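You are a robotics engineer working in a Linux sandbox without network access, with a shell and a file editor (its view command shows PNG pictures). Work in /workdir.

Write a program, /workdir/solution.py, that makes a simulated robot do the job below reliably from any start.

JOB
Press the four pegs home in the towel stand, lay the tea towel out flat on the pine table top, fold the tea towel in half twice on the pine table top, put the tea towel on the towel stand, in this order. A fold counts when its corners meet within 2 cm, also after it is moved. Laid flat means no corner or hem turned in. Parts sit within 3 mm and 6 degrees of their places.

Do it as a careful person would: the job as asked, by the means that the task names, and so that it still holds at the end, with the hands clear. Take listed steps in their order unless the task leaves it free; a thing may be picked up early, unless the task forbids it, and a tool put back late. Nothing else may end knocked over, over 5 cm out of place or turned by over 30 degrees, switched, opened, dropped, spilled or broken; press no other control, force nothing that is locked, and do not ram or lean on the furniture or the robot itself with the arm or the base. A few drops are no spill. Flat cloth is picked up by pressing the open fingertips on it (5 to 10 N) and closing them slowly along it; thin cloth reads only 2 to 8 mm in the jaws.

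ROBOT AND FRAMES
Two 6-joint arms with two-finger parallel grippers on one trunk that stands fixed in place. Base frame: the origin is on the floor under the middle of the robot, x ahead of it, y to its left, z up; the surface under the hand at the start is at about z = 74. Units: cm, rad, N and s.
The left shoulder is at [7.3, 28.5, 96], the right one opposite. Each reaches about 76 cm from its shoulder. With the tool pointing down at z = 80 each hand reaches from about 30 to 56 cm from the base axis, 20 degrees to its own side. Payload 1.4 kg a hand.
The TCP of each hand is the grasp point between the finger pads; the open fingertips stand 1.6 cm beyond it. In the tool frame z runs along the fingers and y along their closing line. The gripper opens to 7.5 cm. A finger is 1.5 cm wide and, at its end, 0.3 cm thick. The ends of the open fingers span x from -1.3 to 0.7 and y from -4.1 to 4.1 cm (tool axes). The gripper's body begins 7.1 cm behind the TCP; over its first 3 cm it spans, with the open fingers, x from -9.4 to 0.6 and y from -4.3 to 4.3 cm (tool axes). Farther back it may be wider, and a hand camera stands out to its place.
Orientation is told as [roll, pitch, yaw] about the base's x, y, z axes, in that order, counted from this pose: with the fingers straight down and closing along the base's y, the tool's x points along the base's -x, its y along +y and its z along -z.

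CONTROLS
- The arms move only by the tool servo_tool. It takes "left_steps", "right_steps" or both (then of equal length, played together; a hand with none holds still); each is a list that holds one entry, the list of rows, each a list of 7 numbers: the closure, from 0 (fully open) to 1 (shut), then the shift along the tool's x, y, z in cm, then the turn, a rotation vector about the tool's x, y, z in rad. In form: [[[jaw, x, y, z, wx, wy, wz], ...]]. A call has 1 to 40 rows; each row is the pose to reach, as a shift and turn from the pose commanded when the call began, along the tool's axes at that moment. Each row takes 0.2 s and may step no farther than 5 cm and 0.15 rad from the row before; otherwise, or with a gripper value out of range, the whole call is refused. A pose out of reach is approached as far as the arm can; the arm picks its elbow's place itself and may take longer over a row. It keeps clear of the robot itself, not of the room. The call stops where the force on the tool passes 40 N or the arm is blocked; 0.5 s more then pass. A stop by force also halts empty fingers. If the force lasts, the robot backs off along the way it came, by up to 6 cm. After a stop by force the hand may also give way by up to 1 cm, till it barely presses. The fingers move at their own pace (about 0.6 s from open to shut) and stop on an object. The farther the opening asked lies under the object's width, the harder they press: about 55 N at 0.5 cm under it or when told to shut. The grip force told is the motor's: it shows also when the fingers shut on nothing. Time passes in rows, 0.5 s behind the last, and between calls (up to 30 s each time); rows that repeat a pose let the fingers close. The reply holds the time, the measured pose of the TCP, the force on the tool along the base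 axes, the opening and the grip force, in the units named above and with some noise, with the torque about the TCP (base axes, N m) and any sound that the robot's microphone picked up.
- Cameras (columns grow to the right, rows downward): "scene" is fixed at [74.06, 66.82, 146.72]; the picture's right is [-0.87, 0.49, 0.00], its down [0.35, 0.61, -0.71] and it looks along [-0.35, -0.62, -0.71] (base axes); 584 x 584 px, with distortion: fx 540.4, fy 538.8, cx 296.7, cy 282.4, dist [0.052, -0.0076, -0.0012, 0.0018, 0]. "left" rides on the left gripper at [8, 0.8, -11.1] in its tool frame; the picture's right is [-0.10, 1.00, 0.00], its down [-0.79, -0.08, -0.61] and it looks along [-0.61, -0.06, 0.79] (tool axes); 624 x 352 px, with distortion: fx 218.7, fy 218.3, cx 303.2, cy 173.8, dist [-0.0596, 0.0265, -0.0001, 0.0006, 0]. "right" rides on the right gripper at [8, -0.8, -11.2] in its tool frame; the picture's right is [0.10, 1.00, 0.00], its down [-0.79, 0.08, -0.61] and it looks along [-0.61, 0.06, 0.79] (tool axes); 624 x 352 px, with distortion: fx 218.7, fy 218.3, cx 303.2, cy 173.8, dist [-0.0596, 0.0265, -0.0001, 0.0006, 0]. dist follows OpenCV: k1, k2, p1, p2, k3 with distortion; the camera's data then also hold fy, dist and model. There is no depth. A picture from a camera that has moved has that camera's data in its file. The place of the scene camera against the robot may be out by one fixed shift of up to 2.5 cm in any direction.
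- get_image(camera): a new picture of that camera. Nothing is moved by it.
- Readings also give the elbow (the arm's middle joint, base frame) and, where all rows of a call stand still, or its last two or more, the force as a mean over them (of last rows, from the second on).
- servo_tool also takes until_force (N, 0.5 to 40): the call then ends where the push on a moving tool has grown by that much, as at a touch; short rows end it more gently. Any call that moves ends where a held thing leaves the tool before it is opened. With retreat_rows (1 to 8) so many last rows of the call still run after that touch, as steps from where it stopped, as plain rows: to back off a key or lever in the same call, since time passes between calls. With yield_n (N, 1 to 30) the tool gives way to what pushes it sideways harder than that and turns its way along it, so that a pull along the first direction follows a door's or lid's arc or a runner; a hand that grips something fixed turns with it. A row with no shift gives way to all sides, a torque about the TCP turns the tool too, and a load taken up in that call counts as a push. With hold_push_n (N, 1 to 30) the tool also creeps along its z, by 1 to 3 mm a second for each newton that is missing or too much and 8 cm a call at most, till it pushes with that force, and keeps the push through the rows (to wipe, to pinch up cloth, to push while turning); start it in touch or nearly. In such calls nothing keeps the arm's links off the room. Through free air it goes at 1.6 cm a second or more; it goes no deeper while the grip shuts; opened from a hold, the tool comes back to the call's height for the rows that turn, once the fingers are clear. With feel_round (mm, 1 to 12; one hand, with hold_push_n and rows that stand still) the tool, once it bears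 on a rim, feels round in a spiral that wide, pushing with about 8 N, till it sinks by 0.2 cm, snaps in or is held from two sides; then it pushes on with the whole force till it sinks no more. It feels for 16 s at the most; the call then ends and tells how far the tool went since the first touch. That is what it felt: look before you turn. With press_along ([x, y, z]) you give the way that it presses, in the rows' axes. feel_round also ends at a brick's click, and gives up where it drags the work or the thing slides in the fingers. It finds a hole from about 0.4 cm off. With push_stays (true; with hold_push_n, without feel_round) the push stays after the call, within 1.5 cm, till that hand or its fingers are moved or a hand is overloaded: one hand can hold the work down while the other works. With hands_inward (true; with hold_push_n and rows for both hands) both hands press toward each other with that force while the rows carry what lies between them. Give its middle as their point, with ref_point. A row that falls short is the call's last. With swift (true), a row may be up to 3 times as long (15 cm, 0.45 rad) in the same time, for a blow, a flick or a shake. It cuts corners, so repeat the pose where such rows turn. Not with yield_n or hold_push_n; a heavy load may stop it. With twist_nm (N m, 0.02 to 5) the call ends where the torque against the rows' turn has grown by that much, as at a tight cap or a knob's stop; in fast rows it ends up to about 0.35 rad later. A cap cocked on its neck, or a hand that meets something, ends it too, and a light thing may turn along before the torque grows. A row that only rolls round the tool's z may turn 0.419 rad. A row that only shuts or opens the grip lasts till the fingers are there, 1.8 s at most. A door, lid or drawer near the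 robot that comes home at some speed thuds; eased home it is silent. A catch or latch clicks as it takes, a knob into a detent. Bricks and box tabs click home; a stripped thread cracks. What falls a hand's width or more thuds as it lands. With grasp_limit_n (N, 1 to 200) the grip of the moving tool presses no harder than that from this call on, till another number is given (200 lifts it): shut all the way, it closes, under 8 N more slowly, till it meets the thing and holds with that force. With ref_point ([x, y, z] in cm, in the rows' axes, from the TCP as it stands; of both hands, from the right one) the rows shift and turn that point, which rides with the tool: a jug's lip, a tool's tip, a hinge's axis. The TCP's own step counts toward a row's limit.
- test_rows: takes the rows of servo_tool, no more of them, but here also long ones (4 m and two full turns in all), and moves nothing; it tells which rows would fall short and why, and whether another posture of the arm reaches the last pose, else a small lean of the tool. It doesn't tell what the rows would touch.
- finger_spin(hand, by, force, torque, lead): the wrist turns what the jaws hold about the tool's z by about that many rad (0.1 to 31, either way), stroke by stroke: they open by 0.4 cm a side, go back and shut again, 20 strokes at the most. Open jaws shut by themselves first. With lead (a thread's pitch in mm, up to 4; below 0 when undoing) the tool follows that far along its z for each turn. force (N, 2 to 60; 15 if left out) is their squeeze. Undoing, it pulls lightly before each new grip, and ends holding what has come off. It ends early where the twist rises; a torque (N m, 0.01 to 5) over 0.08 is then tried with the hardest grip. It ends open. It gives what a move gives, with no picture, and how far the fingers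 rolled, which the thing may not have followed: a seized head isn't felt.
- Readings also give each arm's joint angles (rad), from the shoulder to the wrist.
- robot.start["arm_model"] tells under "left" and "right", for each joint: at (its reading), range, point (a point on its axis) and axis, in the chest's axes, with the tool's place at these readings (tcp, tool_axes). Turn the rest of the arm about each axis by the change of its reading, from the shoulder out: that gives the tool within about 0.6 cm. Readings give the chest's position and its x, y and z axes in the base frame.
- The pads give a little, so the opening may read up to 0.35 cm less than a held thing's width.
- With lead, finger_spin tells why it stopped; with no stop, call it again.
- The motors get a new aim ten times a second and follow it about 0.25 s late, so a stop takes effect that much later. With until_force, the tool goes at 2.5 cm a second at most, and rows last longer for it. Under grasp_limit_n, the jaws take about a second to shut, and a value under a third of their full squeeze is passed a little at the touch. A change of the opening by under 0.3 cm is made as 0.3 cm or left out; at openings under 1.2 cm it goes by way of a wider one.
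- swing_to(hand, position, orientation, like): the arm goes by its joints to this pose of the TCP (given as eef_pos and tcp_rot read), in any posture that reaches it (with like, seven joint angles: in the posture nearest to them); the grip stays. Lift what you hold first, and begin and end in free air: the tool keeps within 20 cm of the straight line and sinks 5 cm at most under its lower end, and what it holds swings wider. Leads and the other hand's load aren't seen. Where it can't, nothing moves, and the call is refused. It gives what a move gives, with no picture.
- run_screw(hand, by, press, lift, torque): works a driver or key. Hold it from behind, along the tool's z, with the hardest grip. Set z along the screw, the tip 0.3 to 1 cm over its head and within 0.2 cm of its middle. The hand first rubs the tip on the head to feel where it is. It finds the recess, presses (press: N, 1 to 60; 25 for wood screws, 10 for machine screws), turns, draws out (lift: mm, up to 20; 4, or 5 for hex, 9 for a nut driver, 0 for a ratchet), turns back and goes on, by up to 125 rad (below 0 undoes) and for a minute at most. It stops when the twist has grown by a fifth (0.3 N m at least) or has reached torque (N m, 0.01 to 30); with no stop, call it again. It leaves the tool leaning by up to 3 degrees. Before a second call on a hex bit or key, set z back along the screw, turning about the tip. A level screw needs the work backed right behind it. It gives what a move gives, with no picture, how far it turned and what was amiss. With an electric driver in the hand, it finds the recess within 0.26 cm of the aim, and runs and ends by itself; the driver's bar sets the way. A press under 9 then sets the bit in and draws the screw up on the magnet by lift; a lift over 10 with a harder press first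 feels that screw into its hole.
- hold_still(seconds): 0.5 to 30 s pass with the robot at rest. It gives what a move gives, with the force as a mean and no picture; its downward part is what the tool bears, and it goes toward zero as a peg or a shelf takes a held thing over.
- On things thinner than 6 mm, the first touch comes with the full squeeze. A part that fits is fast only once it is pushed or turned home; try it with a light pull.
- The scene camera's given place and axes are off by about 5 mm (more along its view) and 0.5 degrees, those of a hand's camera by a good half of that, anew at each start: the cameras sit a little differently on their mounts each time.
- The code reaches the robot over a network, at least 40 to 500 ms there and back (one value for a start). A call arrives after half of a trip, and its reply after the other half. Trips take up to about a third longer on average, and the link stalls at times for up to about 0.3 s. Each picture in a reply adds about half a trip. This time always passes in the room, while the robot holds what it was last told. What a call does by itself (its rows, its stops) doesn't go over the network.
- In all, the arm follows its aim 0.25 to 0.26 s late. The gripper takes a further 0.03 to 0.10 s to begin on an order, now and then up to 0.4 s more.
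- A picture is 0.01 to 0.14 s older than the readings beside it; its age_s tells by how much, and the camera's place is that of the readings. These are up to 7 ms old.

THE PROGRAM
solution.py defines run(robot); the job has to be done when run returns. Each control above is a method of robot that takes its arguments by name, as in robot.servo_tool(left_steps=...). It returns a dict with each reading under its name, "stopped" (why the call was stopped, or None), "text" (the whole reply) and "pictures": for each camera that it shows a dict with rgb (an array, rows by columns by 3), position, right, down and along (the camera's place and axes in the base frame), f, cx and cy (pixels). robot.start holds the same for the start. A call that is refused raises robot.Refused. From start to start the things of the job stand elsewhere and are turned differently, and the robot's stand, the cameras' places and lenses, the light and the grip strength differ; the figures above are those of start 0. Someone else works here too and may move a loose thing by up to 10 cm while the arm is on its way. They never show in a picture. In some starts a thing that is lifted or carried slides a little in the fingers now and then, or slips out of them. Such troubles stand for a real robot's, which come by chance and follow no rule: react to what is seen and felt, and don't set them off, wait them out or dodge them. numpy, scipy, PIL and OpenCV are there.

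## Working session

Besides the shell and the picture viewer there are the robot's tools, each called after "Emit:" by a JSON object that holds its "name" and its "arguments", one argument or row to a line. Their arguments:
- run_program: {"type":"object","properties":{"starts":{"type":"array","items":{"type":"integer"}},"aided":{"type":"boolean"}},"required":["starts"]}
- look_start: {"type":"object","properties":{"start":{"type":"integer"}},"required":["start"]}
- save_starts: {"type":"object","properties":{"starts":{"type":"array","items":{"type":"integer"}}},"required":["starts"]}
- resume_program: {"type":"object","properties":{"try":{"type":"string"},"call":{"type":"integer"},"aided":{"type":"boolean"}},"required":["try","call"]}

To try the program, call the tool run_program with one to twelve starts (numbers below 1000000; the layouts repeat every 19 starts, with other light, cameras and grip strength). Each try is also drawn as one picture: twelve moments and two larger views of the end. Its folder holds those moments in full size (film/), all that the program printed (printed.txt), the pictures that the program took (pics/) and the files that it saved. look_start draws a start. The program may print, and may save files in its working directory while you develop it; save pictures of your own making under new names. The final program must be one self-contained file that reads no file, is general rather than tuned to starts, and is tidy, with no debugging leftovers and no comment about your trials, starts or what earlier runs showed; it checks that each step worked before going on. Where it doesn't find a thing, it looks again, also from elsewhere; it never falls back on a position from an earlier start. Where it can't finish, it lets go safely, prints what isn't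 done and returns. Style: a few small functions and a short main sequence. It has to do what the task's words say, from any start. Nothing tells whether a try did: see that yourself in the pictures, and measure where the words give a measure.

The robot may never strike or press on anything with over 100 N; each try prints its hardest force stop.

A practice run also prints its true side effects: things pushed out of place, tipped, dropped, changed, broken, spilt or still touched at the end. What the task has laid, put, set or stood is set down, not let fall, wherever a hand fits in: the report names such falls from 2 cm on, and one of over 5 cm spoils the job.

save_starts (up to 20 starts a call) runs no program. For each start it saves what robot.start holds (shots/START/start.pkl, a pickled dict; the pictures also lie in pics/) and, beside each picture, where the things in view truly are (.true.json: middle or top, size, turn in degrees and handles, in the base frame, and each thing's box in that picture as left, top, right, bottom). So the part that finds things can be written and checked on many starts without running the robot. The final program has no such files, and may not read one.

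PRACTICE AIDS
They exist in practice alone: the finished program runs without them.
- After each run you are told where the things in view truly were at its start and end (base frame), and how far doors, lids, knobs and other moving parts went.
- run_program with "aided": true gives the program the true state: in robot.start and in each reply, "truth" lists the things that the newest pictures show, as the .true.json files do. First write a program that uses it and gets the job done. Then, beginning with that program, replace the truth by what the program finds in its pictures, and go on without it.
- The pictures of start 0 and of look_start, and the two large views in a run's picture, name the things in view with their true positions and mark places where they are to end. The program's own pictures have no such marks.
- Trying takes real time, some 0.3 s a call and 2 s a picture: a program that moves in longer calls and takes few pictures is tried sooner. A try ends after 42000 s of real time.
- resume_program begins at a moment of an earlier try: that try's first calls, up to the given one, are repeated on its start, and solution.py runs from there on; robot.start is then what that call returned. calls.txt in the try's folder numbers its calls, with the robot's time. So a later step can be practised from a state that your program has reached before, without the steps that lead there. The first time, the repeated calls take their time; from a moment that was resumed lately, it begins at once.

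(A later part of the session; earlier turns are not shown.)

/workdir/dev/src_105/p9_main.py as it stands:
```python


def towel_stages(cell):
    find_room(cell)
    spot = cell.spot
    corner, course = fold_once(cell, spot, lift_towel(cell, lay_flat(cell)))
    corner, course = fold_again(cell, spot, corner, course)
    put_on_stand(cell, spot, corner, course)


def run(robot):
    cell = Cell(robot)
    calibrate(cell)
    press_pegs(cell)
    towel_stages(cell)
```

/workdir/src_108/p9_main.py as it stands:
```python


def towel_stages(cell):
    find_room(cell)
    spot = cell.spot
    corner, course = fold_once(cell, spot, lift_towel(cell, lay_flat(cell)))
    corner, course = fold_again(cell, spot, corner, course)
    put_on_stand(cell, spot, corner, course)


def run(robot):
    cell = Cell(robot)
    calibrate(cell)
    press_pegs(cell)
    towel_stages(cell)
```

```bash
cd /workdir; cat src/p1_base.py src/p2_view.py src/p5_arm.py
```

```text
"""Pegs into the towel stand, tea towel laid flat, folded twice and put on the stand."""
import contextlib
import copy
import itertools
import re
from functools import partial, reduce

import cv2
import numpy as np
from scipy.optimize import least_squares
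from scipy.spatial.transform import Rotation

TABLE = 74.0
BOARD = TABLE + 1.7
BOARD_HALF, HOLE_HALF, HOLE_RADIUS = 14.0, 12.25, 0.92
PEG_LENGTH, PEG_RADIUS = 6.0, 0.9
TOWEL_LENGTH, TOWEL_WIDTH = 40.0, 34.0
TRAY = np.array([[4.5, 11, 0], [-4.5, 11, 0], [-4.5, -11, 0], [4.5, -11, 0]])
UP = np.array([0.0, 0.0, 1.0])
DOWN = np.diag([-1.0, 1.0, -1.0])
RANDOM = np.random.default_rng(0)


class Trouble(Exception):
    """A step could not be done."""


# ---------------------------------------------------------------- geometry

def rot(vector):
    return Rotation.from_rotvec(np.array(vector, float)).as_matrix()


def rotvec(matrix):
    return Rotation.from_matrix(matrix).as_rotvec()


def norm(vector):
    return np.linalg.norm(vector, axis=-1)


def unit(vector):
    return vector / (norm(vector)[..., None] + 1e-9)


def at(point, z):
    return np.array([point[0], point[1], z], float)


def way(degrees):
    """The level direction with this heading."""
    angle = np.radians(degrees)
    return np.stack([np.cos(angle), np.sin(angle), 0 * angle], -1)


def heading(vector):
    return np.degrees(np.arctan2(vector[1], vector[0]))


def motion(pivot, vector):
    """The turn by a rotation vector about pivot, as a 4 x 4 matrix."""
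    matrix = np.eye(4)
    matrix[:3, :3] = rot(vector)
    matrix[:3, 3] = pivot - matrix[:3, :3] @ pivot
    return matrix


def moved(matrix, point, axes):
    return matrix[:3, :3] @ point + matrix[:3, 3], matrix[:3, :3] @ axes


def lean(towards, degrees):
    """The turn that swings downward fingers towards a heading."""
    return rot(way(towards - 90.0) * np.radians(degrees))


def hand(facing):
    """Fingers straight down, the hand's camera looking towards this heading."""
    return rot(UP * np.radians(facing)) @ DOWN


# ---------------------------------------------------------------- pictures

class View:
    """A picture with the place of its camera."""

    def __init__(self, picture):
        self.rgb = picture["rgb"].astype(np.float32)
        self.eye = np.array(picture["position"], float)
        self.axes = np.array([picture[k] for k in ("right", "down", "along")], float)
        self.focal, self.middle = np.array([picture["f"], picture["fy"]]), np.array([picture["cx"], picture["cy"]])
        self.dist = picture["dist"]
        self.hidden = np.zeros(self.rgb.shape[:2], np.uint8)

    def corrected(self, error, shift=0.0):
        view, (eye, axes) = copy.copy(self), moved(error, self.eye, self.axes.T)
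        view.eye, view.axes = eye + shift, axes.T
        return view

    def project(self, points):
        local = (np.asarray(points) - self.eye) @ self.axes.T
        depth = np.maximum(local[..., 2], 1e-3)
        x, y = np.clip(local[..., 0] / depth, -3, 3), np.clip(local[..., 1] / depth, -3, 3)
        k1, k2, p1, p2, k3 = self.dist
        r2 = np.minimum(x * x + y * y, 3.5)
        gain = 1 + r2 * (k1 + r2 * (k2 + r2 * k3))
        u = x * gain + 2 * p1 * x * y + p2 * (r2 + 2 * x * x)
        v = y * gain + 2 * p2 * x * y + p1 * (r2 + 2 * y * y)
        return np.stack([u, v], -1) * self.focal + self.middle

    def slide(self, points, z):
        """The points moved along their lines of sight to the height z."""
        rays = np.asarray(points) - self.eye
        return self.eye + rays * (z - self.eye[2]) / rays[..., 2:]

    def hide(self, points, margin=7):
        """Marks the convex hull of the points as not to be looked at."""
        hull = cv2.convexHull(np.round(self.project(points)).astype(np.int32))
        cv2.fillConvexPoly(self.hidden, hull, 1)
        cv2.polylines(self.hidden, [hull], True, 1, margin)

    def tones(self, blur):
        """The blurred colours over the brightness around them; not a number where hidden."""
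        around = cv2.blur(cv2.blur(self.rgb.mean(2), (31, 31)), (31, 31)) + 20
        tones = cv2.GaussianBlur(self.rgb, (0, 0), blur) / around[..., None]
        tones[self.hidden > 0] = np.nan
        return tones


def sample(image, pixels):
    pixels = pixels.astype(np.float32)
    return cv2.remap(image, pixels[..., 0], pixels[..., 1], cv2.INTER_LINEAR, borderValue=(np.nan,) * 4)


def edge_merit(view, outlines, merit, blur):
    """How well each point of each convex outline lies on an edge; merit judges the tones inside and outside."""
    pixels, tones = view.project(outlines), view.tones(blur)
    outward = unit(np.gradient(pixels, axis=1)[..., ::-1] * [1, -1])
    sense = np.sign(((pixels - pixels.mean(1, keepdims=True)) * outward).sum((1, 2)))
    outward *= 1.4 * blur * sense[:, None, None]
    return np.nan_to_num(merit(sample(tones, pixels - outward), sample(tones, pixels + outward)))


def search(score, guess, spread, blur, count):
    """Searches guess +- spread for the values with the best score, in ever less blur. Gives them and their score."""
    guess, spread = np.array(guess, float), np.array(spread, float)
    tries = guess + spread * RANDOM.uniform(-1, 1, (count, len(guess)))
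    for width in np.geomspace(blur, 0.8, 9):
        scores = score(tries, width)
        best = tries[np.argsort(-scores)[:24]]
        pick = RANDOM.integers(0, len(best), (3, 600))
        tries = best[pick[0] // 2] + 0.6 * (best[pick[1]] - best[pick[2]])
        tries += 0.008 * width * spread * RANDOM.normal(size=tries.shape)
        tries = np.clip(np.r_[best, tries], guess - spread, guess + spread)
    return best[0], scores.max()


def fit(view, outline, merit, guess, spread, blur=2.0, count=3000):
    """The values within guess +- spread whose outline lies best on edges, and their merit."""
    found = search(lambda v, width: edge_merit(view, outline(v), merit, width).mean(1), guess, spread, blur, count)
    note(view, outline(found[0][None])[0], found[1], found[0])
    return found


def black_inside(inside, outside):
    return np.tanh(np.maximum(0.8 - inside.sum(-1) / (outside.sum(-1) + 1e-3), 0) / 0.3)


def browner_inside(inside, outside):
    return np.tanh((outside - inside) @ [-0.1, 0.6, 0.5] / 0.2)


def any_edge(inside, outside):
    return np.tanh(norm(outside - inside) / 0.4)


def note(*a):
    pass


# ---------------------------------------------------------------- the arms

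FINGER, OPENING = 1.6, 7.5
STIFFNESS = 1900.0, 7800.0, 7800.0


class Arm:
    """One arm. A pose is a pair of the TCP's place and the tool's axes, corrected for the wrist's measured twist."""

    def __init__(self, robot, side):
        self.robot, self.side, self.state = robot, side, robot.start
        self.root = at(robot.start["arm_model"][side]["point"][0], robot.start["chest position"][2])
        self.twist, self.jaw = np.zeros(3), float(self.width() < 7)
        self.command, self.adrift, self.sounds = self.reading(), False, ""

    def width(self):
        return self.state[self.side + "_gripper_width"]

    def reading(self):
        turn = Rotation.from_euler("xyz", self.state[self.side + "_tcp_rot"]).as_matrix() @ DOWN
        return np.array(self.state[self.side + "_eef_pos"], float), turn

    def joints(self, point, turn):
        """For a pose: the places of shoulder, wrist and hub, and the axes of the two joints between the last two."""
        hub = point - 16.55 * turn[:, 2] - 4.4 * turn[:, 0]
        out = unit(at(hub - self.root, 0))
        across = np.cross(UP, out)
        down = unit(turn[:, 2] - across * (turn[:, 2] @ across))
        return self.root + 2 * out, hub - 7.4 * down, hub, across, np.cross(across, down)

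    def reaches(self, point, turn, margin=1.5):
        point, turn = self.as_read(point, turn)
        shoulder, wrist, hub, across, back = self.joints(point, turn)
        span, out = min(norm(wrist - shoulder), 51.5), np.cross(across, UP)
        forearm = np.arctan2((wrist - shoulder)[2], (wrist - shoulder) @ out) - np.arccos((span - 62 / span) / 50.4)
        pitch = np.arctan2((hub - wrist) @ out, (wrist - hub)[2])
        return span < 51.45 - margin and forearm - pitch < 0.17 and back @ turn[:, 0] > np.cos(2.0)

    def error(self, point, turn, twist):
        """What takes a pose as read to the true one if the wrist's joints are off by twist.

        The readings are right in place, though not in angle, for fingers that point straight down ahead."""
        def bend(point, turn):
            _, wrist, hub, across, back = self.joints(point, turn)
            return motion(wrist, twist[1] * across) @ motion(hub, twist[0] * back + twist[2] * turn[:, 2])

        ahead, error = self.root + [35, 0, -15], bend(point, turn)
        error[:3, 3] += ahead - moved(bend(ahead, DOWN), ahead, DOWN)[0]
        return error

    def as_true(self, point, turn):
        return moved(self.error(point, turn, self.twist), point, turn)

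    def as_read(self, point, turn):
        pose = point, turn
        for _ in range(2):
            pose = moved(np.linalg.inv(self.error(*pose, self.twist)), point, turn)
        return pose

    def pose(self):
        return self.as_true(*self.reading())

    def tip(self):
        point, turn = self.pose()
        return point + FINGER * turn[:, 2]

    def goal(self):
        return self.as_true(*self.command)

    def outward(self, point, tilt):
        """The pose at point whose fingers lean away from the shoulder by tilt."""
        facing = heading(np.asarray(point) - self.root)
        return np.array(point, float), lean(facing, tilt) @ hand(facing)

    def least_tilt(self, point, least=5):
        return next((tilt for tilt in range(least, 60, 2)
                     if self.reaches(*self.outward(point, tilt), np.interp(tilt, [30, 40], [2.6, 1.5]))), 60)

    def placed(self, tip, turn, towards=None, margins=(2.5, 1.0)):
        """The pose with the fingertips at tip, turned so but leaning as much as the reach asks for."""
        towards = heading(tip - self.root) if towards is None else towards
        for margin, tilt in itertools.product(margins, sorted(range(-30, 70, 2), key=abs)):
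            if self.reaches(*tip_at(tip, lean(towards, tilt) @ turn), margin):
                return tip_at(tip, lean(towards, tilt) @ turn)
        return tip_at(tip, turn)

    def can_take(self, *poses):
        """Whether the arm gets through these poses without meeting the robot."""
        rows = copy.copy(self).rows(poses, [])
        return "would fall short" not in self.robot.test_rows(**{self.side + "_steps": rows})["text"]

    def pressing(self, point, turn, force):
        """The pose to command so that the soft joints press straight down with force at this pose."""
        shoulder, wrist = self.joints(point, turn)[:2]
        pose = point, turn
        for pivot, stiffness in zip((wrist, self.state[self.side + "_elbow"], shoulder), STIFFNESS):
            pose = moved(motion(pivot, np.cross(point - pivot, -force * UP) / stiffness), *pose)
        return pose

    def rows(self, poses, jaws):
        (origin, axes), rows = self.command, []
        for k, pose in enumerate(poses):
            point, turn = self.command = self.as_read(*pose)
            self.jaw = jaws[k] if k < len(jaws) else self.jaw
            rows.append([self.jaw, *(axes.T @ (point - origin)), *rotvec(axes.T @ turn)])
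        return [rows]

    def move(self, *poses, **options):
        move({self: poses}, **options)

    def grip(self, jaw):
        self.move(self.goal(), jaw=jaw)

    def shift(self, vector, **options):
        point, turn = self.goal()
        self.move((point + vector, turn), **options)

    def anchor(self):
        """In free air: makes the commanded pose known again after a call that was cut short."""
        if self.adrift:
            point, turn = self.command
            with contextlib.suppress(self.robot.Refused):
                self.state = self.robot.swing_to(
                    hand=self.side, position=list(point), like=self.state[self.side + "_joint angles"],
                    orientation=list(Rotation.from_matrix(turn @ DOWN).as_euler("xyz")))
                self.adrift = False

    def make_way(self):
        """Goes out to its side, so that the other arm can work in the middle."""
        self.move(self.outward(at([32, 1.3 * self.root[1]], 96), 5))
        self.anchor()

    def look(self):
        self.state = self.robot.hold_still(seconds=0.5)
        view = View(self.robot.get_image(camera=self.side)["pictures"][self.side])
        point, turn = self.reading()
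        parts = [itertools.product((-9, -0.2), (-5.3, 5.3), (-7, -10))]
        for side in (-1, 1):
            inner = side * self.width() / 2
            parts.append([*itertools.product((-1.3, 0.8), (inner, inner + side * 0.4), [1.8]),
                          *itertools.product((-4, 0.8), (inner, inner + side * 2.6), [-6]),
                          *itertools.product((-9, 0.5), (inner - side * 2, inner + side * 2.6), [-7.5])])
        for part in parts:
            view.hide(point + np.array(list(part)) @ turn.T)
        self.view = view.corrected(self.error(point, turn, self.twist))
        return self.view


def play(paths, jaws=None, **options):
    """Runs one row for each pose of each arm's path, with the jaws listed for it. Gives the rows left, and why."""
    count = max(map(len, paths.values()))
    for first in range(0, count, 40):
        steps = {arm.side + "_steps": arm.rows(path[first:first + 40], (jaws or {}).get(arm, [])[first:])
                 for arm, path in paths.items()}
        reply = next(iter(paths)).robot.servo_tool(**steps, **options)
        for arm in paths:
            arm.state = reply
            arm.sounds += reply.get("heard") or ""
        why = reply["stopped"] or " ".join(f"{key}: {reply[key]}" for key in reply if "out of reach" in key)
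        if why:
            row = re.search(r"row (\d+)", why)
            done = first + int(row[1] if row else 1)
            for arm, path in paths.items():
                short = re.search(arm.side + r" hand out of reach.*?short by ([\d.]+)", why)
                cut_short = reply["stopped"] or short and float(short[1]) > 0.3
                arm.command, arm.adrift = arm.reading() if cut_short else arm.as_read(*path[:done][-1]), True
            return max(count - done, 1), why
    return 0, None


def tip_at(tip, turn):
    return tip - FINGER * turn[:, 2], turn


def between(first, last, share):
    return first[0] + share * (last[0] - first[0]), first[1] @ rot(share * rotvec(first[1].T @ last[1]))


def move(stations, jaw=None, step=4.0, rest=1, patience=3):
    """Takes the arms together through their lists of poses, in straight lines; goes on after a harmless stop."""
    paths = {arm: [arm.goal()] for arm in stations}
    for poses in zip(*stations.values()):
        legs = [(path[-1], pose) for path, pose in zip(paths.values(), poses)]
        count = 1 + int(max(max(norm(b[0] - a[0]) / step, norm(rotvec(a[1].T @ b[1])) / 0.13) for a, b in legs))
        for path, leg in zip(paths.values(), legs):
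            path += [between(*leg, (i + 1) / count) for i in range(count)]
    left, why = play({arm: path[1:] + path[-1:] * rest for arm, path in paths.items()},
                     None if jaw is None else {arm: [jaw] for arm in paths})
    if why and max(norm(arm.goal()[0] - path[-1][0]) for arm, path in paths.items()) + 2 * ("reach" not in why) > 1:
        patience -= 1 if "reach" in why or "left the tool" in why else 2
        if patience < 0:
            raise Trouble(why)
        move({arm: path[-max(left - rest, 1):] for arm, path in paths.items()}, None, step + 0.1, rest, patience)


def together(*stations, **options):
    """Moves the arms through stations that each give a pose for every arm."""
    move({arm: [station[arm] for station in stations] for arm in stations[0]}, **options)
```

```bash
cd /workdir; cat src/p8_towel.py src/p9_main.py
```

```text
# ---------------------------------------------------------------- taking and leaving cloth

def holds_cloth(arm):
    return 0.02 < arm.width() < 0.9


def check_held(*arms):
    if not all(map(holds_cloth, arms)):
        raise Trouble("the towel slipped out of the fingers")


def sight_corner(arm, guess, inward, facing):
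    """Looks from straight above for the corner near guess. Gives its tip."""
    for height, ahead, aside in ((8, 4.5, 0), (10, 2, 2), (10, 2, -3), (12, 7, 0)):
        tip = guess + height * UP + ahead * way(facing) + (1 + aside) * way(inward)
        arm.move(arm.placed(tip, lean(facing, -10) @ hand(facing), margins=[1.0]), jaw=0.5)
        found = find_corner(arm.look(), guess, inward, 4 + abs(aside))
        if found is not None:
            return found
    raise Trouble("a corner of the towel is not to be seen")


def pinch_pose(arm, edge, inward, facing, inset, gap=0.8):
    """One fingertip on the table just outside the cloth's edge, the other on the cloth; and the jaw for that."""
    middle = at(edge, TABLE) + (inset - gap) / 2 * way(inward)
    for tilt in sorted(range(-20, 42, 2), key=abs):
        turn = lean(inward, 3) @ lean(facing, tilt) @ hand(facing)
        point = middle - FINGER * turn[:, 2] - np.interp(tilt, [-8, 0, 8], [-0.3, 0.17, 0.65]) * turn[:, 0]
        if arm.reaches(point, turn) and arm.reaches(point + 3 * UP, turn):
            return point, turn, 1 - (inset + gap) / OPENING
    raise Trouble("a corner of the towel is out of reach")


def close_slowly(arm, pose):
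    play({arm: [pose] * 6}, {arm: np.linspace(arm.jaw, 1, 6)[1:]})


def press_down(arm, point, turn, jaw):
    """Presses the fingertips on what lies at this pose. Gives the point aimed at."""
    arm.move(*((point + h * UP, turn) for h in (6, 2.5, 1.5)), jaw=jaw)
    point = point - 0.6 * at(arm.pose()[0] - point, 0)
    arm.move((point + 0.7 * UP, turn), arm.pressing(point - 0.3 * UP, turn, 8), step=1.5)
    return point


def pinch(arm, point, turn, jaw):
    """Presses the open fingertips down, closes them along the cloth and lifts it a little."""
    point = press_down(arm, point, turn, jaw)
    close_slowly(arm, arm.goal())
    arm.move((point + 2 * UP, turn), step=2, jaw=1.0)
    return holds_cloth(arm) and arm.width() > 0.075


def pinch_corner(arm, guess, inward, facing, bite=2.6):
    for inset in bite + np.array([0, 0.2, 0.5, 0.2]):
        corner = sight_corner(arm, guess, inward, facing)
        play = GEAR_PLAY * np.sin(np.radians(facing - heading(corner - arm.root))) ** 2 * way(facing)
        if pinch(arm, *pinch_pose(arm, corner - play, inward, facing, inset)):
            return
    raise Trouble("the towel could not be pinched up")


def settle(tips, axes=(1, 1, 1), steps=4):
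    """Pushes the commands on until the fingertips, which the joints' friction holds back, are at their places."""
    for _ in range(steps):
        misses = {arm: (tip - arm.tip()) * axes for arm, tip in tips.items()}
        misses = {arm: miss * min(1, 0.8 / norm(miss)) for arm, miss in misses.items() if norm(miss) > 0.25}
        if misses:
            together({arm: (arm.goal()[0] + miss, arm.goal()[1]) for arm, miss in misses.items()})


def press_on(arm, place, turn, jaw):
    point = tip_at(place, turn)[0]
    arm.move((point + 8 * UP, turn), (point + 1.4 * UP, turn), jaw=jaw, step=2.5)
    settle({arm: place}, (1, 1, 0))
    arm.move(arm.pressing(at(arm.goal()[0], point[2]), turn, 5), step=0.8)
    arm.pressed = point, turn


def draw(vectors, escort=None):
    """Hands that press on the cloth draw all that lies under them along; the escort goes to its pose meanwhile."""
    ends, poses = {}, dict(escort or {})
    for arm, vector in vectors.items():
        point, turn = arm.pressed = arm.pressed[0] + vector, arm.pressed[1]
        ends[arm] = arm.tip() + vector + max(0.7 - 0.2 * norm(vector), 0) * unit(vector)
        poses[arm] = arm.pressing(point + unit(vector), turn, 5)
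    together(poses, step=0.8)
    settle(ends, (1, 1, 0))


def lift_off(arm):
    arm.move((arm.pose()[0] + 6 * UP, arm.pressed[1]), step=2)


def slide(arm, start, vector, facing, jaw):
    press_on(arm, start, arm.placed(start, hand(facing))[1], jaw)
    draw({arm: vector})
    lift_off(arm)


def iron(arm, places, facing, jaw):
    """Presses the cloth flat at these places."""
    for place in places:
        point, turn = arm.placed(place, hand(facing))
        arm.move((press_down(arm, point, turn, jaw) + 5 * UP, turn), step=2)


def iron_corner(arm, corner, inward, facing):
    corner = sight_corner(arm, corner, inward, facing)
    iron(arm, [corner + inset * way(inward) + 0.3 * UP for inset in (4.0, 2.8)], facing, 0.8)


def scoop(arm, lip, overhang, inward, side):
    """Brings the lower finger up under the cloth that juts out at lip and closes, so that no layer is pushed in.

    Gives the place on the cloth up to which the fingertips reach."""
    def lower_finger(out, up, jaw=0.0):
        across = np.cos(np.radians(tilt)) * way(inward) + np.sin(np.radians(tilt)) * UP
        return lip - out * way(inward) + up * UP + (1 - jaw) * OPENING / 2 * across

    for tilt in range(37, 10, -3):
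        turn, below = lean(inward, tilt) @ hand(inward + side), np.clip(OPENING * np.sin(np.radians(tilt)) - 1.2, 2, 3.2)
        start = max(overhang + 1.2 - below * np.tan(np.radians(tilt)), 1.0)
        path = [tip_at(lower_finger(*place), turn) for place in ((4.5, 3), (4.5, 0), (start + 1.6, -below))]
        if arm.can_take(*((point - 0.9 * way(inward) - 0.4 * UP, turn) for point, _ in path)):
            break
    arm.move(*path, jaw=0.0, step=1.5)
    for share in (0, 0.35, 0.7, 1):
        arm.jaw = 0.45 * share
        settle({arm: lower_finger(start + share ** 2 * (0.3 - start), (below + 0.3) * share - below, arm.jaw)}, steps=5)
    reached, (point, turn) = arm.tip() - lower_finger(0, 0, arm.jaw) + lip, arm.goal()
    play({arm: [(point + 0.3 * k * UP, turn) for k in range(1, 7)]}, {arm: np.linspace(arm.jaw, 1, 6)[1:]})
    arm.grip(1.0)
    return at(reached, TABLE)


def jut_out(arm, edge, corner, diagonal, facing, wanted, single):
    """Slides a corner until it juts out over an edge of the table. Gives its tip, its heading and the overhang."""
    point, normal = edge
    inset, height, jaw = (3.8, 0.1, 1.0) if single else (8, 0.5, 0.5)
    for attempt in range(5):
        corner = sight_corner(arm, corner, diagonal, facing)
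        diagonal = corner_heading(arm.view, corner, diagonal) if single else diagonal
        overhang = (point - corner) @ way(normal)
        if -0.3 - 0.1 * attempt < overhang - wanted < 0.45 + 0.1 * attempt or attempt == 4:
            return corner, diagonal, overhang
        miss = (overhang - wanted) * way(normal)
        start = at(corner, TABLE + height) + inset * way(diagonal)
        slide(arm, start + max((point - start) @ way(normal) + 0.7, 0) * way(normal), miss, facing, jaw)
        corner = corner + miss


def grip_at_edge(arm, edge, corner, diagonal, inward, side, layers):
    """Takes so many layers by the faces of a corner, at an edge of the table given by a point and its inward heading.

    Gives the way from the corner to the fingertips and the corner's heading."""
    normal = edge[1]
    for wanted in (2.05, 2.05, 2.4):
        corner, diagonal, overhang = jut_out(arm, edge, corner, diagonal, inward + side, wanted, layers == 1)
        middle = way(np.clip(diagonal, inward - 12, inward + 25))
        clear = 0.5 * abs(np.tan(np.radians(inward - normal)))
        lip = at(corner, TABLE) + overhang / (middle @ way(normal)) * middle - clear * way(inward)
        log('edge grip', arm.side, overhang, diagonal, inward)
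        depth = at(scoop(arm, lip, (lip - corner) @ way(inward), inward, side) - corner, 0)
        left_behind = None if layers == 1 else find_corner(arm.look(), corner + way(diagonal), diagonal, 2.8)
        if not holds_cloth(arm):
            log('RETRY scoop', arm.width())
            arm.shift(-1.2 * UP, jaw=0.45)
            point, turn = arm.goal()
            arm.move((point - 3.5 * way(inward) + UP, turn), (point - 3.5 * way(inward) + 8 * UP, turn), step=1.5)
        elif left_behind is not None:
            log('RETRY left behind', left_behind - corner)
            corner, tip = left_behind, at(left_behind + depth + 0.7 * way(inward), TABLE + 1.8)
            arm.move(tip_at(tip + UP, arm.goal()[1]), step=1.5)
            settle({arm: tip}, steps=5)
            let_go(arm)
            iron_corner(arm, corner, diagonal, inward + side)
        else:
            return depth, diagonal
    raise Trouble("the towel's layers could not all be gripped")


def eased(arm):
    """The commanded pose less the pull on the cloth, by which the hand would spring away on opening."""
    point, turn = arm.goal()
    lag = at(point - arm.pose()[0], 0)
    log('lag', arm.side, lag)
    return point - max(norm(lag) - 0.8, 0) * unit(lag), turn


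def let_go(*arms):
    """Opens a little, and each hand in turn backs off along the corner it held, which lays that down."""
    together({arm: eased(arm) for arm in arms})
    together({arm: arm.goal() for arm in arms}, jaw=0.72)
    for arm in arms:
        point, turn = arm.pose()[0], arm.goal()[1]
        out, upright = unit(at(-turn[:, 1] * np.sign(turn[2, 1]), 0)), hand(heading(-turn[:, 0]))
        tip = point + FINGER * turn[:, 2] + 3 * out
        arm.move(arm.placed(tip + 0.6 * UP, between((tip, turn), (tip, upright), 0.5)[1]),
                 arm.placed(tip + 8 * UP, upright), step=1.5)
        arm.make_way()


def lay_onto(cell, tips, course, path, corner, following):
    """Brings the held corners back against course and down, with the fingertips to their places, and lets go.

    The right hand takes a last look at the corner under it; the following hands go by that."""
    def places(ahead, height):
        return {arm: at(tip + shift * (arm in following), TABLE + height) + ahead * way(course)
                for arm, (tip, _) in tips.items()}

    def poses(ahead, height):
        return {arm: arm.placed(tip, tips[arm][1], margins=[2.3, 1.0]) for arm, tip in places(ahead, height).items()}

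    shift = np.zeros(3)
    together(*(poses(*place) for place in path), step=1.5)
    seen = find_corner(cell.right.look(), corner, course + 45, 3.5)
    shift = shift if seen is None else seen - corner
    log('close look', seen is not None, shift @ way(course), shift @ way(course + 90))
    together(poses(0.5, 1.7), step=1.5)
    settle(places(0, 1.8), steps=5)
    check_held(*tips)
    let_go(cell.right, cell.left)


# ---------------------------------------------------------------- the towel

SPREAD_AT, SPREAD_COURSE = np.array([46.0, -18.5, TABLE]), 12
FOLD_COURSE = 70
HEM_HALF = TOWEL_WIDTH / 2 - 1.35
GEAR_PLAY = 0.6


def locate_towel(cell, z=TABLE):
    """The towel's corners, anticlockwise from the near left one, and the area it covers."""
    views = [cell.scene()]
    for arm, place, tilt in ((cell.right, [46, -24, 103], 40), (cell.right, [36, -30, 98], 10),
                             (cell.left, [38, 22, 101], 20), (None, None, None)):
        found = find_towel(views, z)
        if found is not None:
            return found
        if arm is not None:
            arm.move(arm.placed(np.array(place), lean(0, tilt) @ hand(0)))
            views.append(matched(arm.look(), views[0], z))
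            cell.park(arm)
    raise Trouble("the towel is not to be seen")


def check_folded(cell, z, share, longest):
    """Makes sure that the towel at height z covers no more than this share of its area. Gives its middle."""
    corners, area = locate_towel(cell, z)
    log('folded', area / 1360, norm(corners - np.roll(corners, -1, 0)))
    if area > share * TOWEL_WIDTH * TOWEL_LENGTH or norm(corners - np.roll(corners, -1, 0)).max() > longest:
        raise Trouble("the towel's layers do not lie on each other")
    return corners.mean(0)


def lies_flat(corners, area, slack):
    sides = norm(corners - np.roll(corners, -1, 0)) - [TOWEL_WIDTH, TOWEL_LENGTH] * 2
    return sides.min() > -slack and area > 0.92 * TOWEL_WIDTH * TOWEL_LENGTH


def shake_out(cell):
    """Swings the towel back and forth by its near corners, throws it out and draws it back down on the table."""
    left, right, course = cell.left, cell.right, SPREAD_COURSE

    def held(ahead, height, forward=None):
        if forward is None:
            forward = min(np.interp(ahead, [-10, 28], [58, 88]), np.interp(height, [20, 33, 41], [55, 80, 90]))
        middle, side = SPREAD_AT + ahead * way(course) + height * UP, 12 + 23 * min(height / 20, 1)
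        turns = (lean(course, forward) @ lean(course - 90, tilt) @ hand(course - 90) for tilt in (side, 0))
        return {arm: arm.placed(middle + sign * (HEM_HALF - 0.5) * way(course + 90), turn, course, [1.0])
                for arm, sign, turn in zip((left, right), (1, -1), turns)}

    def low(ahead, height, tilt):
        middle = SPREAD_AT + ahead * way(course) + height * UP
        return {arm: arm.placed(middle + sign * HEM_HALF * way(course + 90),
                                lean(course - sign * 45, tilt) @ hand(course - 90 - sign * 45))
                for arm, sign in ((left, 1), (right, -1))}

    together(held(3, 20, 20), held(0, 44), held(16.3, 44.7), step=3.5, rest=8)
    check_held(left, right)
    swing = [held(*place) for place in ((4.3, 44.7), (-7.7, 44.7), (4.6, 40), (17, 38.8), (29.3, 41.3), (28.9, 35.6),
                                        (26.6, 27.1), (20.6, 18.4), (18.6, 15.4))]
    play({arm: [station[arm] for station in swing] for arm in (left, right)}, swift=True)
    together(held(14, 15.4, 45), low(7, 12, 29), low(2.5, 6, 19), low(0, 1.5, 15), step=3)
    together({arm: arm.goal() for arm in (left, right)}, jaw=0.6)
    together({arm: (arm.goal()[0] + 8 * UP, arm.goal()[1]) for arm in (left, right)}, step=2)


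def take_near_corners(cell):
    """The right hand takes its corner at the table's right edge, then the left hand takes its own at the near edge."""
    left, right, corners = cell.left, cell.right, locate_towel(cell)[0]
    course = heading(corners[2:].sum(0) - corners[:2].sum(0))
    first, second = sight_corner(right, corners[0], course - 45, 45), sight_corner(right, corners[1], course + 45, -30)
    goal = at([48, cell.side_edge[0][1] + 0.5], TABLE)
    beside, inset = goal + [-3, 28.5, 0], 3.7 * way(course - 61) + 0.1 * UP
    farthest = max(first, beside, key=lambda place: norm(place - left.root))
    press_on(left, first + inset, left.placed(farthest + inset, hand(-55), margins=[3.0])[1], 1.0)
    press_on(right, second + 3.2 * way(course + 45) + 0.1 * UP, right.placed(goal + 3 * way(0), hand(-30))[1], 1.0)
    draw({left: beside - first, right: goal - second})
    lift_off(right)
    grips = {right: grip_at_edge(right, cell.side_edge, goal, course + 45, 60, -90, 1)}
    right.shift(3 * UP, step=2)
    for goal, other in ((cell.spot + [12, 6, 0], [22, -22, 8]), (cell.spot + [1, 6, 0], [20, -13, 9])):
        draw({left: goal - beside}, {right: right.placed(cell.spot + other, right.goal()[1])})
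        beside = goal
    lift_off(left)
    grips[left] = grip_at_edge(left, (cell.spot, 0), goal, -35, 0, -90, 1)
    left.shift(3 * UP + 3 * way(0), step=2)
    return grips


def lay_flat(cell):
    """Shakes the towel out by two corners until it lies flat."""
    for slack in (2.0, 2.6, 3.0, 3.0):
        try:
            take_near_corners(cell)
            shake_out(cell)
            cell.park(cell.left, cell.right)
            if lies_flat(*locate_towel(cell), slack):
                return
        except Trouble as trouble:
            log('RETRY flat', trouble)
            stand_back(cell)
    raise Trouble("the towel does not come to lie flat")


def survey(cell, find, facing, places):
    """What find makes of the right hand's picture, at the first of these places that shows it."""
    for place in places:
        cell.right.move(cell.right.placed(np.array(place), lean(facing, -12) @ hand(facing)))
        found = find(cell.right.look())
        if found is not None:
            return found
    raise Trouble("the table's edges and the tray are not to be seen")


def find_room(cell):
    """Finds the table's right edge, and the spot on its near edge with room between the tray and the stand."""
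    above_tray = [41, -30, 97], [45, -25, 97], [38, -34, 97], [43, -27, 103]
    tray = survey(cell, find_tray, 90, above_tray)
    edge = survey(cell, lambda view: find_edge(view, [31, -17], 0, 8), 90, above_tray)[0]
    cell.side_edge = survey(cell, lambda view: find_edge(view, [48, -45], 90, 8), -30,
                            ([51, -45, 86], [49, -42, 92], [53, -47, 90])), 90
    cell.park(cell.right)
    across = way(FOLD_COURSE)
    least = (tray @ across).max() + 4
    most = (square(cell.locate_stand(), BOARD_HALF, TABLE) @ across).min() - TOWEL_LENGTH / 2 - 3.5
    chosen = min(max(least, np.array([edge, -7.5, 0]) @ across), most)
    cell.spot = np.array([edge, (chosen - edge * across[0]) / across[1], TABLE])
    log('room', cell.spot, cell.side_edge[0])


def hem_held(cell, middle, course, ahead, height, forward, askew=0):
    """The poses in which the hands hold the near hem across course, so far ahead of middle and so high."""
    middle, half = middle + ahead * way(course) + height * UP, (HEM_HALF - 1.4) * way(course + 90)
    outward = np.interp(course, [SPREAD_COURSE, FOLD_COURSE], [SPREAD_COURSE, -40])
    return {cell.left: cell.left.placed(middle + half, lean(outward, 0.8 * forward) @ hand(course - 90 - askew)),
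            cell.right: cell.right.placed(middle - half - np.interp(height, [15, 36], [0, 1.5]) * UP,
                                          lean(course, forward) @ hand(course - 90))}


def lift_towel(cell):
    grips = take_near_corners(cell)
    together(hem_held(cell, SPREAD_AT, FOLD_COURSE - 35, -4, 20, 20),
             hem_held(cell, SPREAD_AT, FOLD_COURSE - 30, -2, 42, 45), step=2.5)
    return grips


def trail_lower_half(cell):
    """Trails the hanging towel's lower half on the table from the chosen spot on. Gives its two corners."""
    aim, course = cell.spot, FOLD_COURSE
    for _ in range(6):
        held = partial(hem_held, cell, aim + TOWEL_WIDTH / 2 * way(course - 90), course)
        together(held(3, 41, 40), held(-5, 43, 40), step=2.5, rest=3)
        together(held(-5, 41.4, 40), held(5, 37.7, 40), held(12.5, 31.5, 40), held(19, 24.6, 40), held(23.5, 18.2, 35),
                 held(13.7, 11.5, -3, 14), step=2)
        check_held(cell.left, cell.right)
        near = find_corner(cell.left.look(), cell.spot + way(0), FOLD_COURSE - 45, 7)
        if near is None:
            continue
        far, miss = find_corner(cell.right.look(), near + TOWEL_WIDTH * way(FOLD_COURSE - 90), 115, 7), cell.spot - near
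        if far is not None:
            veer = FOLD_COURSE - 90 - heading(far - near)
            if -1.7 < miss[0] < 1.3 and abs(miss[1]) < 1.8 and abs(veer) < 4 and norm(far - near) > TOWEL_WIDTH - 1.5:
                return near, far
            course += 0.7 * veer
        aim = aim + 0.8 * miss
    raise Trouble("the towel's lower half does not come to lie straight")


def begin_first_fold(cell):
    """Lifts the flat towel and trails half of it down again; lays it flat anew if it gets away."""
    for tries_left in (2, 1, 0):
        try:
            return lift_towel(cell), *trail_lower_half(cell)
        except Trouble as trouble:
            log('RETRY fold', trouble)
            if not tries_left:
                raise
            stand_back(cell)
            lay_flat(cell)


def fold_once(cell):
    """Lays the towel's near corners on its far ones and presses the crease."""
    left, right = cell.left, cell.right
    grips, near, far = begin_first_fold(cell)
    course, tips = heading(far - near) + 90, {}
    for arm, corner, diagonal in ((right, far + 0.7 * way(course - 90) - 0.35 * way(course), course + 45),
                                  (left, near + 2.0 * way(course), course - 45)):
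        depth, was = grips[arm]
        tips[arm] = (corner + rot(np.radians(diagonal - was) * UP) @ depth + 0.3 * way(diagonal),
                     lean(diagonal, 31) @ hand(diagonal - 92))
    lay_onto(cell, tips, course, ((7, 7), (3.4, 3.8), (1.4, 2)), far, [right])
    crease = near + (TOWEL_LENGTH / 2 - 1.7) * way(course) + 0.2 * UP
    iron(left, [crease + d * way(course - 90) for d in (15, 9, 3.2)], course - 180, 0.6)
    left.make_way()
    check_folded(cell, TABLE + 0.3, 0.58, TOWEL_WIDTH + 4)
    cell.open_corner = near, course - 45


def fold_again(cell):
    """Hangs the once folded towel over the table's edge, draws it up again and lays its ends together there."""
    left, right, spot, (corner, diagonal) = cell.left, cell.right, cell.spot, cell.open_corner
    depth, _ = grip_at_edge(right, (spot, 0), corner, diagonal, 0, 90, 2)
    turn = right.goal()[1]
    end = at(right.tip() - depth, TABLE + 0.6) + (TOWEL_LENGTH / 2 - 0.6) * way(diagonal + 45)
    right.move(tip_at(at(right.tip(), TABLE + 2.2), lean(90, 14) @ turn))
    pinch_corner(left, end, diagonal - 80, diagonal + 10)
    span, course = (left.tip() - right.tip()) @ way(diagonal + 45) + 0.9, FOLD_COURSE - 84
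    aim, pull = spot + way(course + 90), 29.5

    def held(ahead, height, skew=0):
        tip = aim + ahead * way(course) + height * UP
        return {right: right.placed(tip, lean(course + 90, 25) @ hand(course + 100), margins=[1.5]),
                left: left.placed(tip + span * way(course + 90) - skew * way(course),
                                  lean(course - 90, 30) @ hand(course + 75))}

    log('span', span)
    for _ in range(5):
        together(held(3, 12), held(1, 24), held(-7.5, 34), step=2.5, rest=3)
        together(held(-7.5, 25), held(0.5, 24), held(9.5, 20, 0.5), held(17.5, 13, 0.8), held(pull - 4, 7, 0.8),
                 held(pull, 5, 0.8), held(pull - 5, 10), held(pull - 11, 13.5), held(pull - 17, 12.5), step=2)
        check_held(left, right)
        corner = find_corner(right.look(), spot, course + 45, 11)
        end = find_corner(left.look(), spot + 0.8 * UP + (TOWEL_LENGTH / 2 - 1) * way(course + 90), course - 45, 11)
        if corner is not None:
            miss = spot + [1, 0.5, 0] - corner
            if end is not None and miss[0] < 1.7 and abs(miss[1]) < 3:
                break
            aim, pull = aim + 0.8 * miss[1] * way(course + 90), pull + max(miss[0], 0)
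    else:
        raise Trouble("the towel's lower half does not come to lie on the table")
    course = heading(end - corner) - 90
    tip = corner + depth + 0.9 * way(0) - 0.5 * way(course + 90)
    lay_onto(cell, {left: (tip + (span - 0.9) * way(course + 90), lean(course - 35, 25) @ hand(course + 55)),
                    right: (tip, turn)}, course, ((4.3, 10.5), (2, 7.3), (0.9, 4)), corner, [left, right])
    iron_corner(left, corner, course + 45, course - 45)
    left.make_way()
    check_folded(cell, TABLE + 0.6, 0.32, TOWEL_LENGTH / 2 + 5)
    cell.open_corner = corner, course + 45


def put_on_stand(cell):
    """The left hand takes all four corners, hangs the towel over the stand and lays it down towards itself."""
    def held(middle, course, ahead, height, forward):
        return arm.placed(at(middle, BOARD + height) + ahead * way(course), lean(course, forward) @ hand(course - 90))

    arm, (corner, diagonal), stand = cell.left, cell.open_corner, cell.locate_stand()
    grip_at_edge(arm, (cell.spot, 0), corner, diagonal, min(diagonal, 15), -90, 4)
    arm.move(*(held(arm.tip(), min(diagonal, 15), *place) for place in ((2, 3, 35), (6, 10, 20), (12, 30, 20))), step=2.5)
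    seen = find_stand(cell.scene())
    log('stand again', stand, seen)
    stand = stand if seen is None or norm((seen - stand)[:2]) > 12 else seen
    course = np.clip(stand[2], *heading(at(stand, 0) - 8 * way(0) - arm.root) + np.array([-8, 45]))
    middle = at(stand, BOARD) - 1.3 * way(course + 90)
    arm.move(held(middle, course, 14, 33, 30), held(middle, course, 15, 27, 30), step=2.5, rest=4)
    check_held(arm)
    arm.move(*(held(middle, course, *place) for place in (
        (14, 24, 30), (9, 21, 25), (3, 15, 20), (-3, 8, 25), (-6.5, 3.5, 35), (-8, 1.2, 40))), step=2)
    let_go(arm)
    iron_corner(arm, middle - 11 * way(course), course, course - 90)
    arm.make_way()
    if norm((check_folded(cell, BOARD + 0.6, 0.34, TOWEL_LENGTH / 2 + 5) - stand)[:2]) > 6.5:
        raise Trouble("the towel does not lie in the middle of the stand")


# ---------------------------------------------------------------- the job

def put_towel_down(cell):
    """Trails what the hands hold of the towel down on the table."""
    arms = [arm for arm in (cell.left, cell.right) if holds_cloth(arm)]
    if arms and norm(arms[0].tip() - arms[-1].tip()) > 24:
        shake_out(cell)
    elif arms:
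        middle = np.mean([arm.tip() for arm in arms], axis=0)
        path = ([at(RELAY + 12 * way(0), middle[2]), RELAY + [4, 0, 3]] if middle[2] > TABLE + 8
                else [at(middle, TABLE + 2.5) + 4 * unit(at(RELAY - middle, 0))])
        together(*({arm: arm.placed(arm.tip() - middle + place, arm.goal()[1]) for arm in arms} for place in path), step=2)


def raise_hand(arm):
    """Opens the hand unless it holds a peg, and takes it up, from under the table's edge by way of a step back."""
    if not holds_peg(arm):
        arm.grip(min(arm.jaw, 0.5))
    tip, turn = arm.tip(), arm.pose()[1]
    tip = tip - 4 * (tip[2] < TABLE - 0.5) * unit(at(turn[:, 2], 0))
    arm.move(tip_at(tip, turn), arm.placed(at(tip, max(tip[2], TABLE + 13)), turn), step=2)


def stand_back(cell):
    """Puts down what the hands hold and takes them out of the way, as far as that can be done."""
    steps = [partial(put_towel_down, cell)]
    steps += [partial(step, arm) for step in (raise_hand, stand_peg, cell.park) for arm in (cell.right, cell.left)]
    for step in steps:
        with contextlib.suppress(Trouble, cell.robot.Refused):
            step()


def run(robot):
    cell = Cell(robot)
    to_do = [("press the four pegs home", [calibrate, press_pegs]),
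             ("lay the towel out flat", [find_room, lay_flat]),
             ("fold it in half", [fold_once]),
             ("fold it in half again", [fold_again]),
             ("put it on the stand", [put_on_stand])]
    try:
        while to_do:
            for step in to_do[0][1]:
                step(cell)
            to_do.pop(0)
    except (Trouble, robot.Refused) as trouble:
        log('GAVE UP', trouble)
        stand_back(cell)
        print(f"Stopped because {trouble}. Not done: {'; '.join(name for name, _ in to_do)}.")
```

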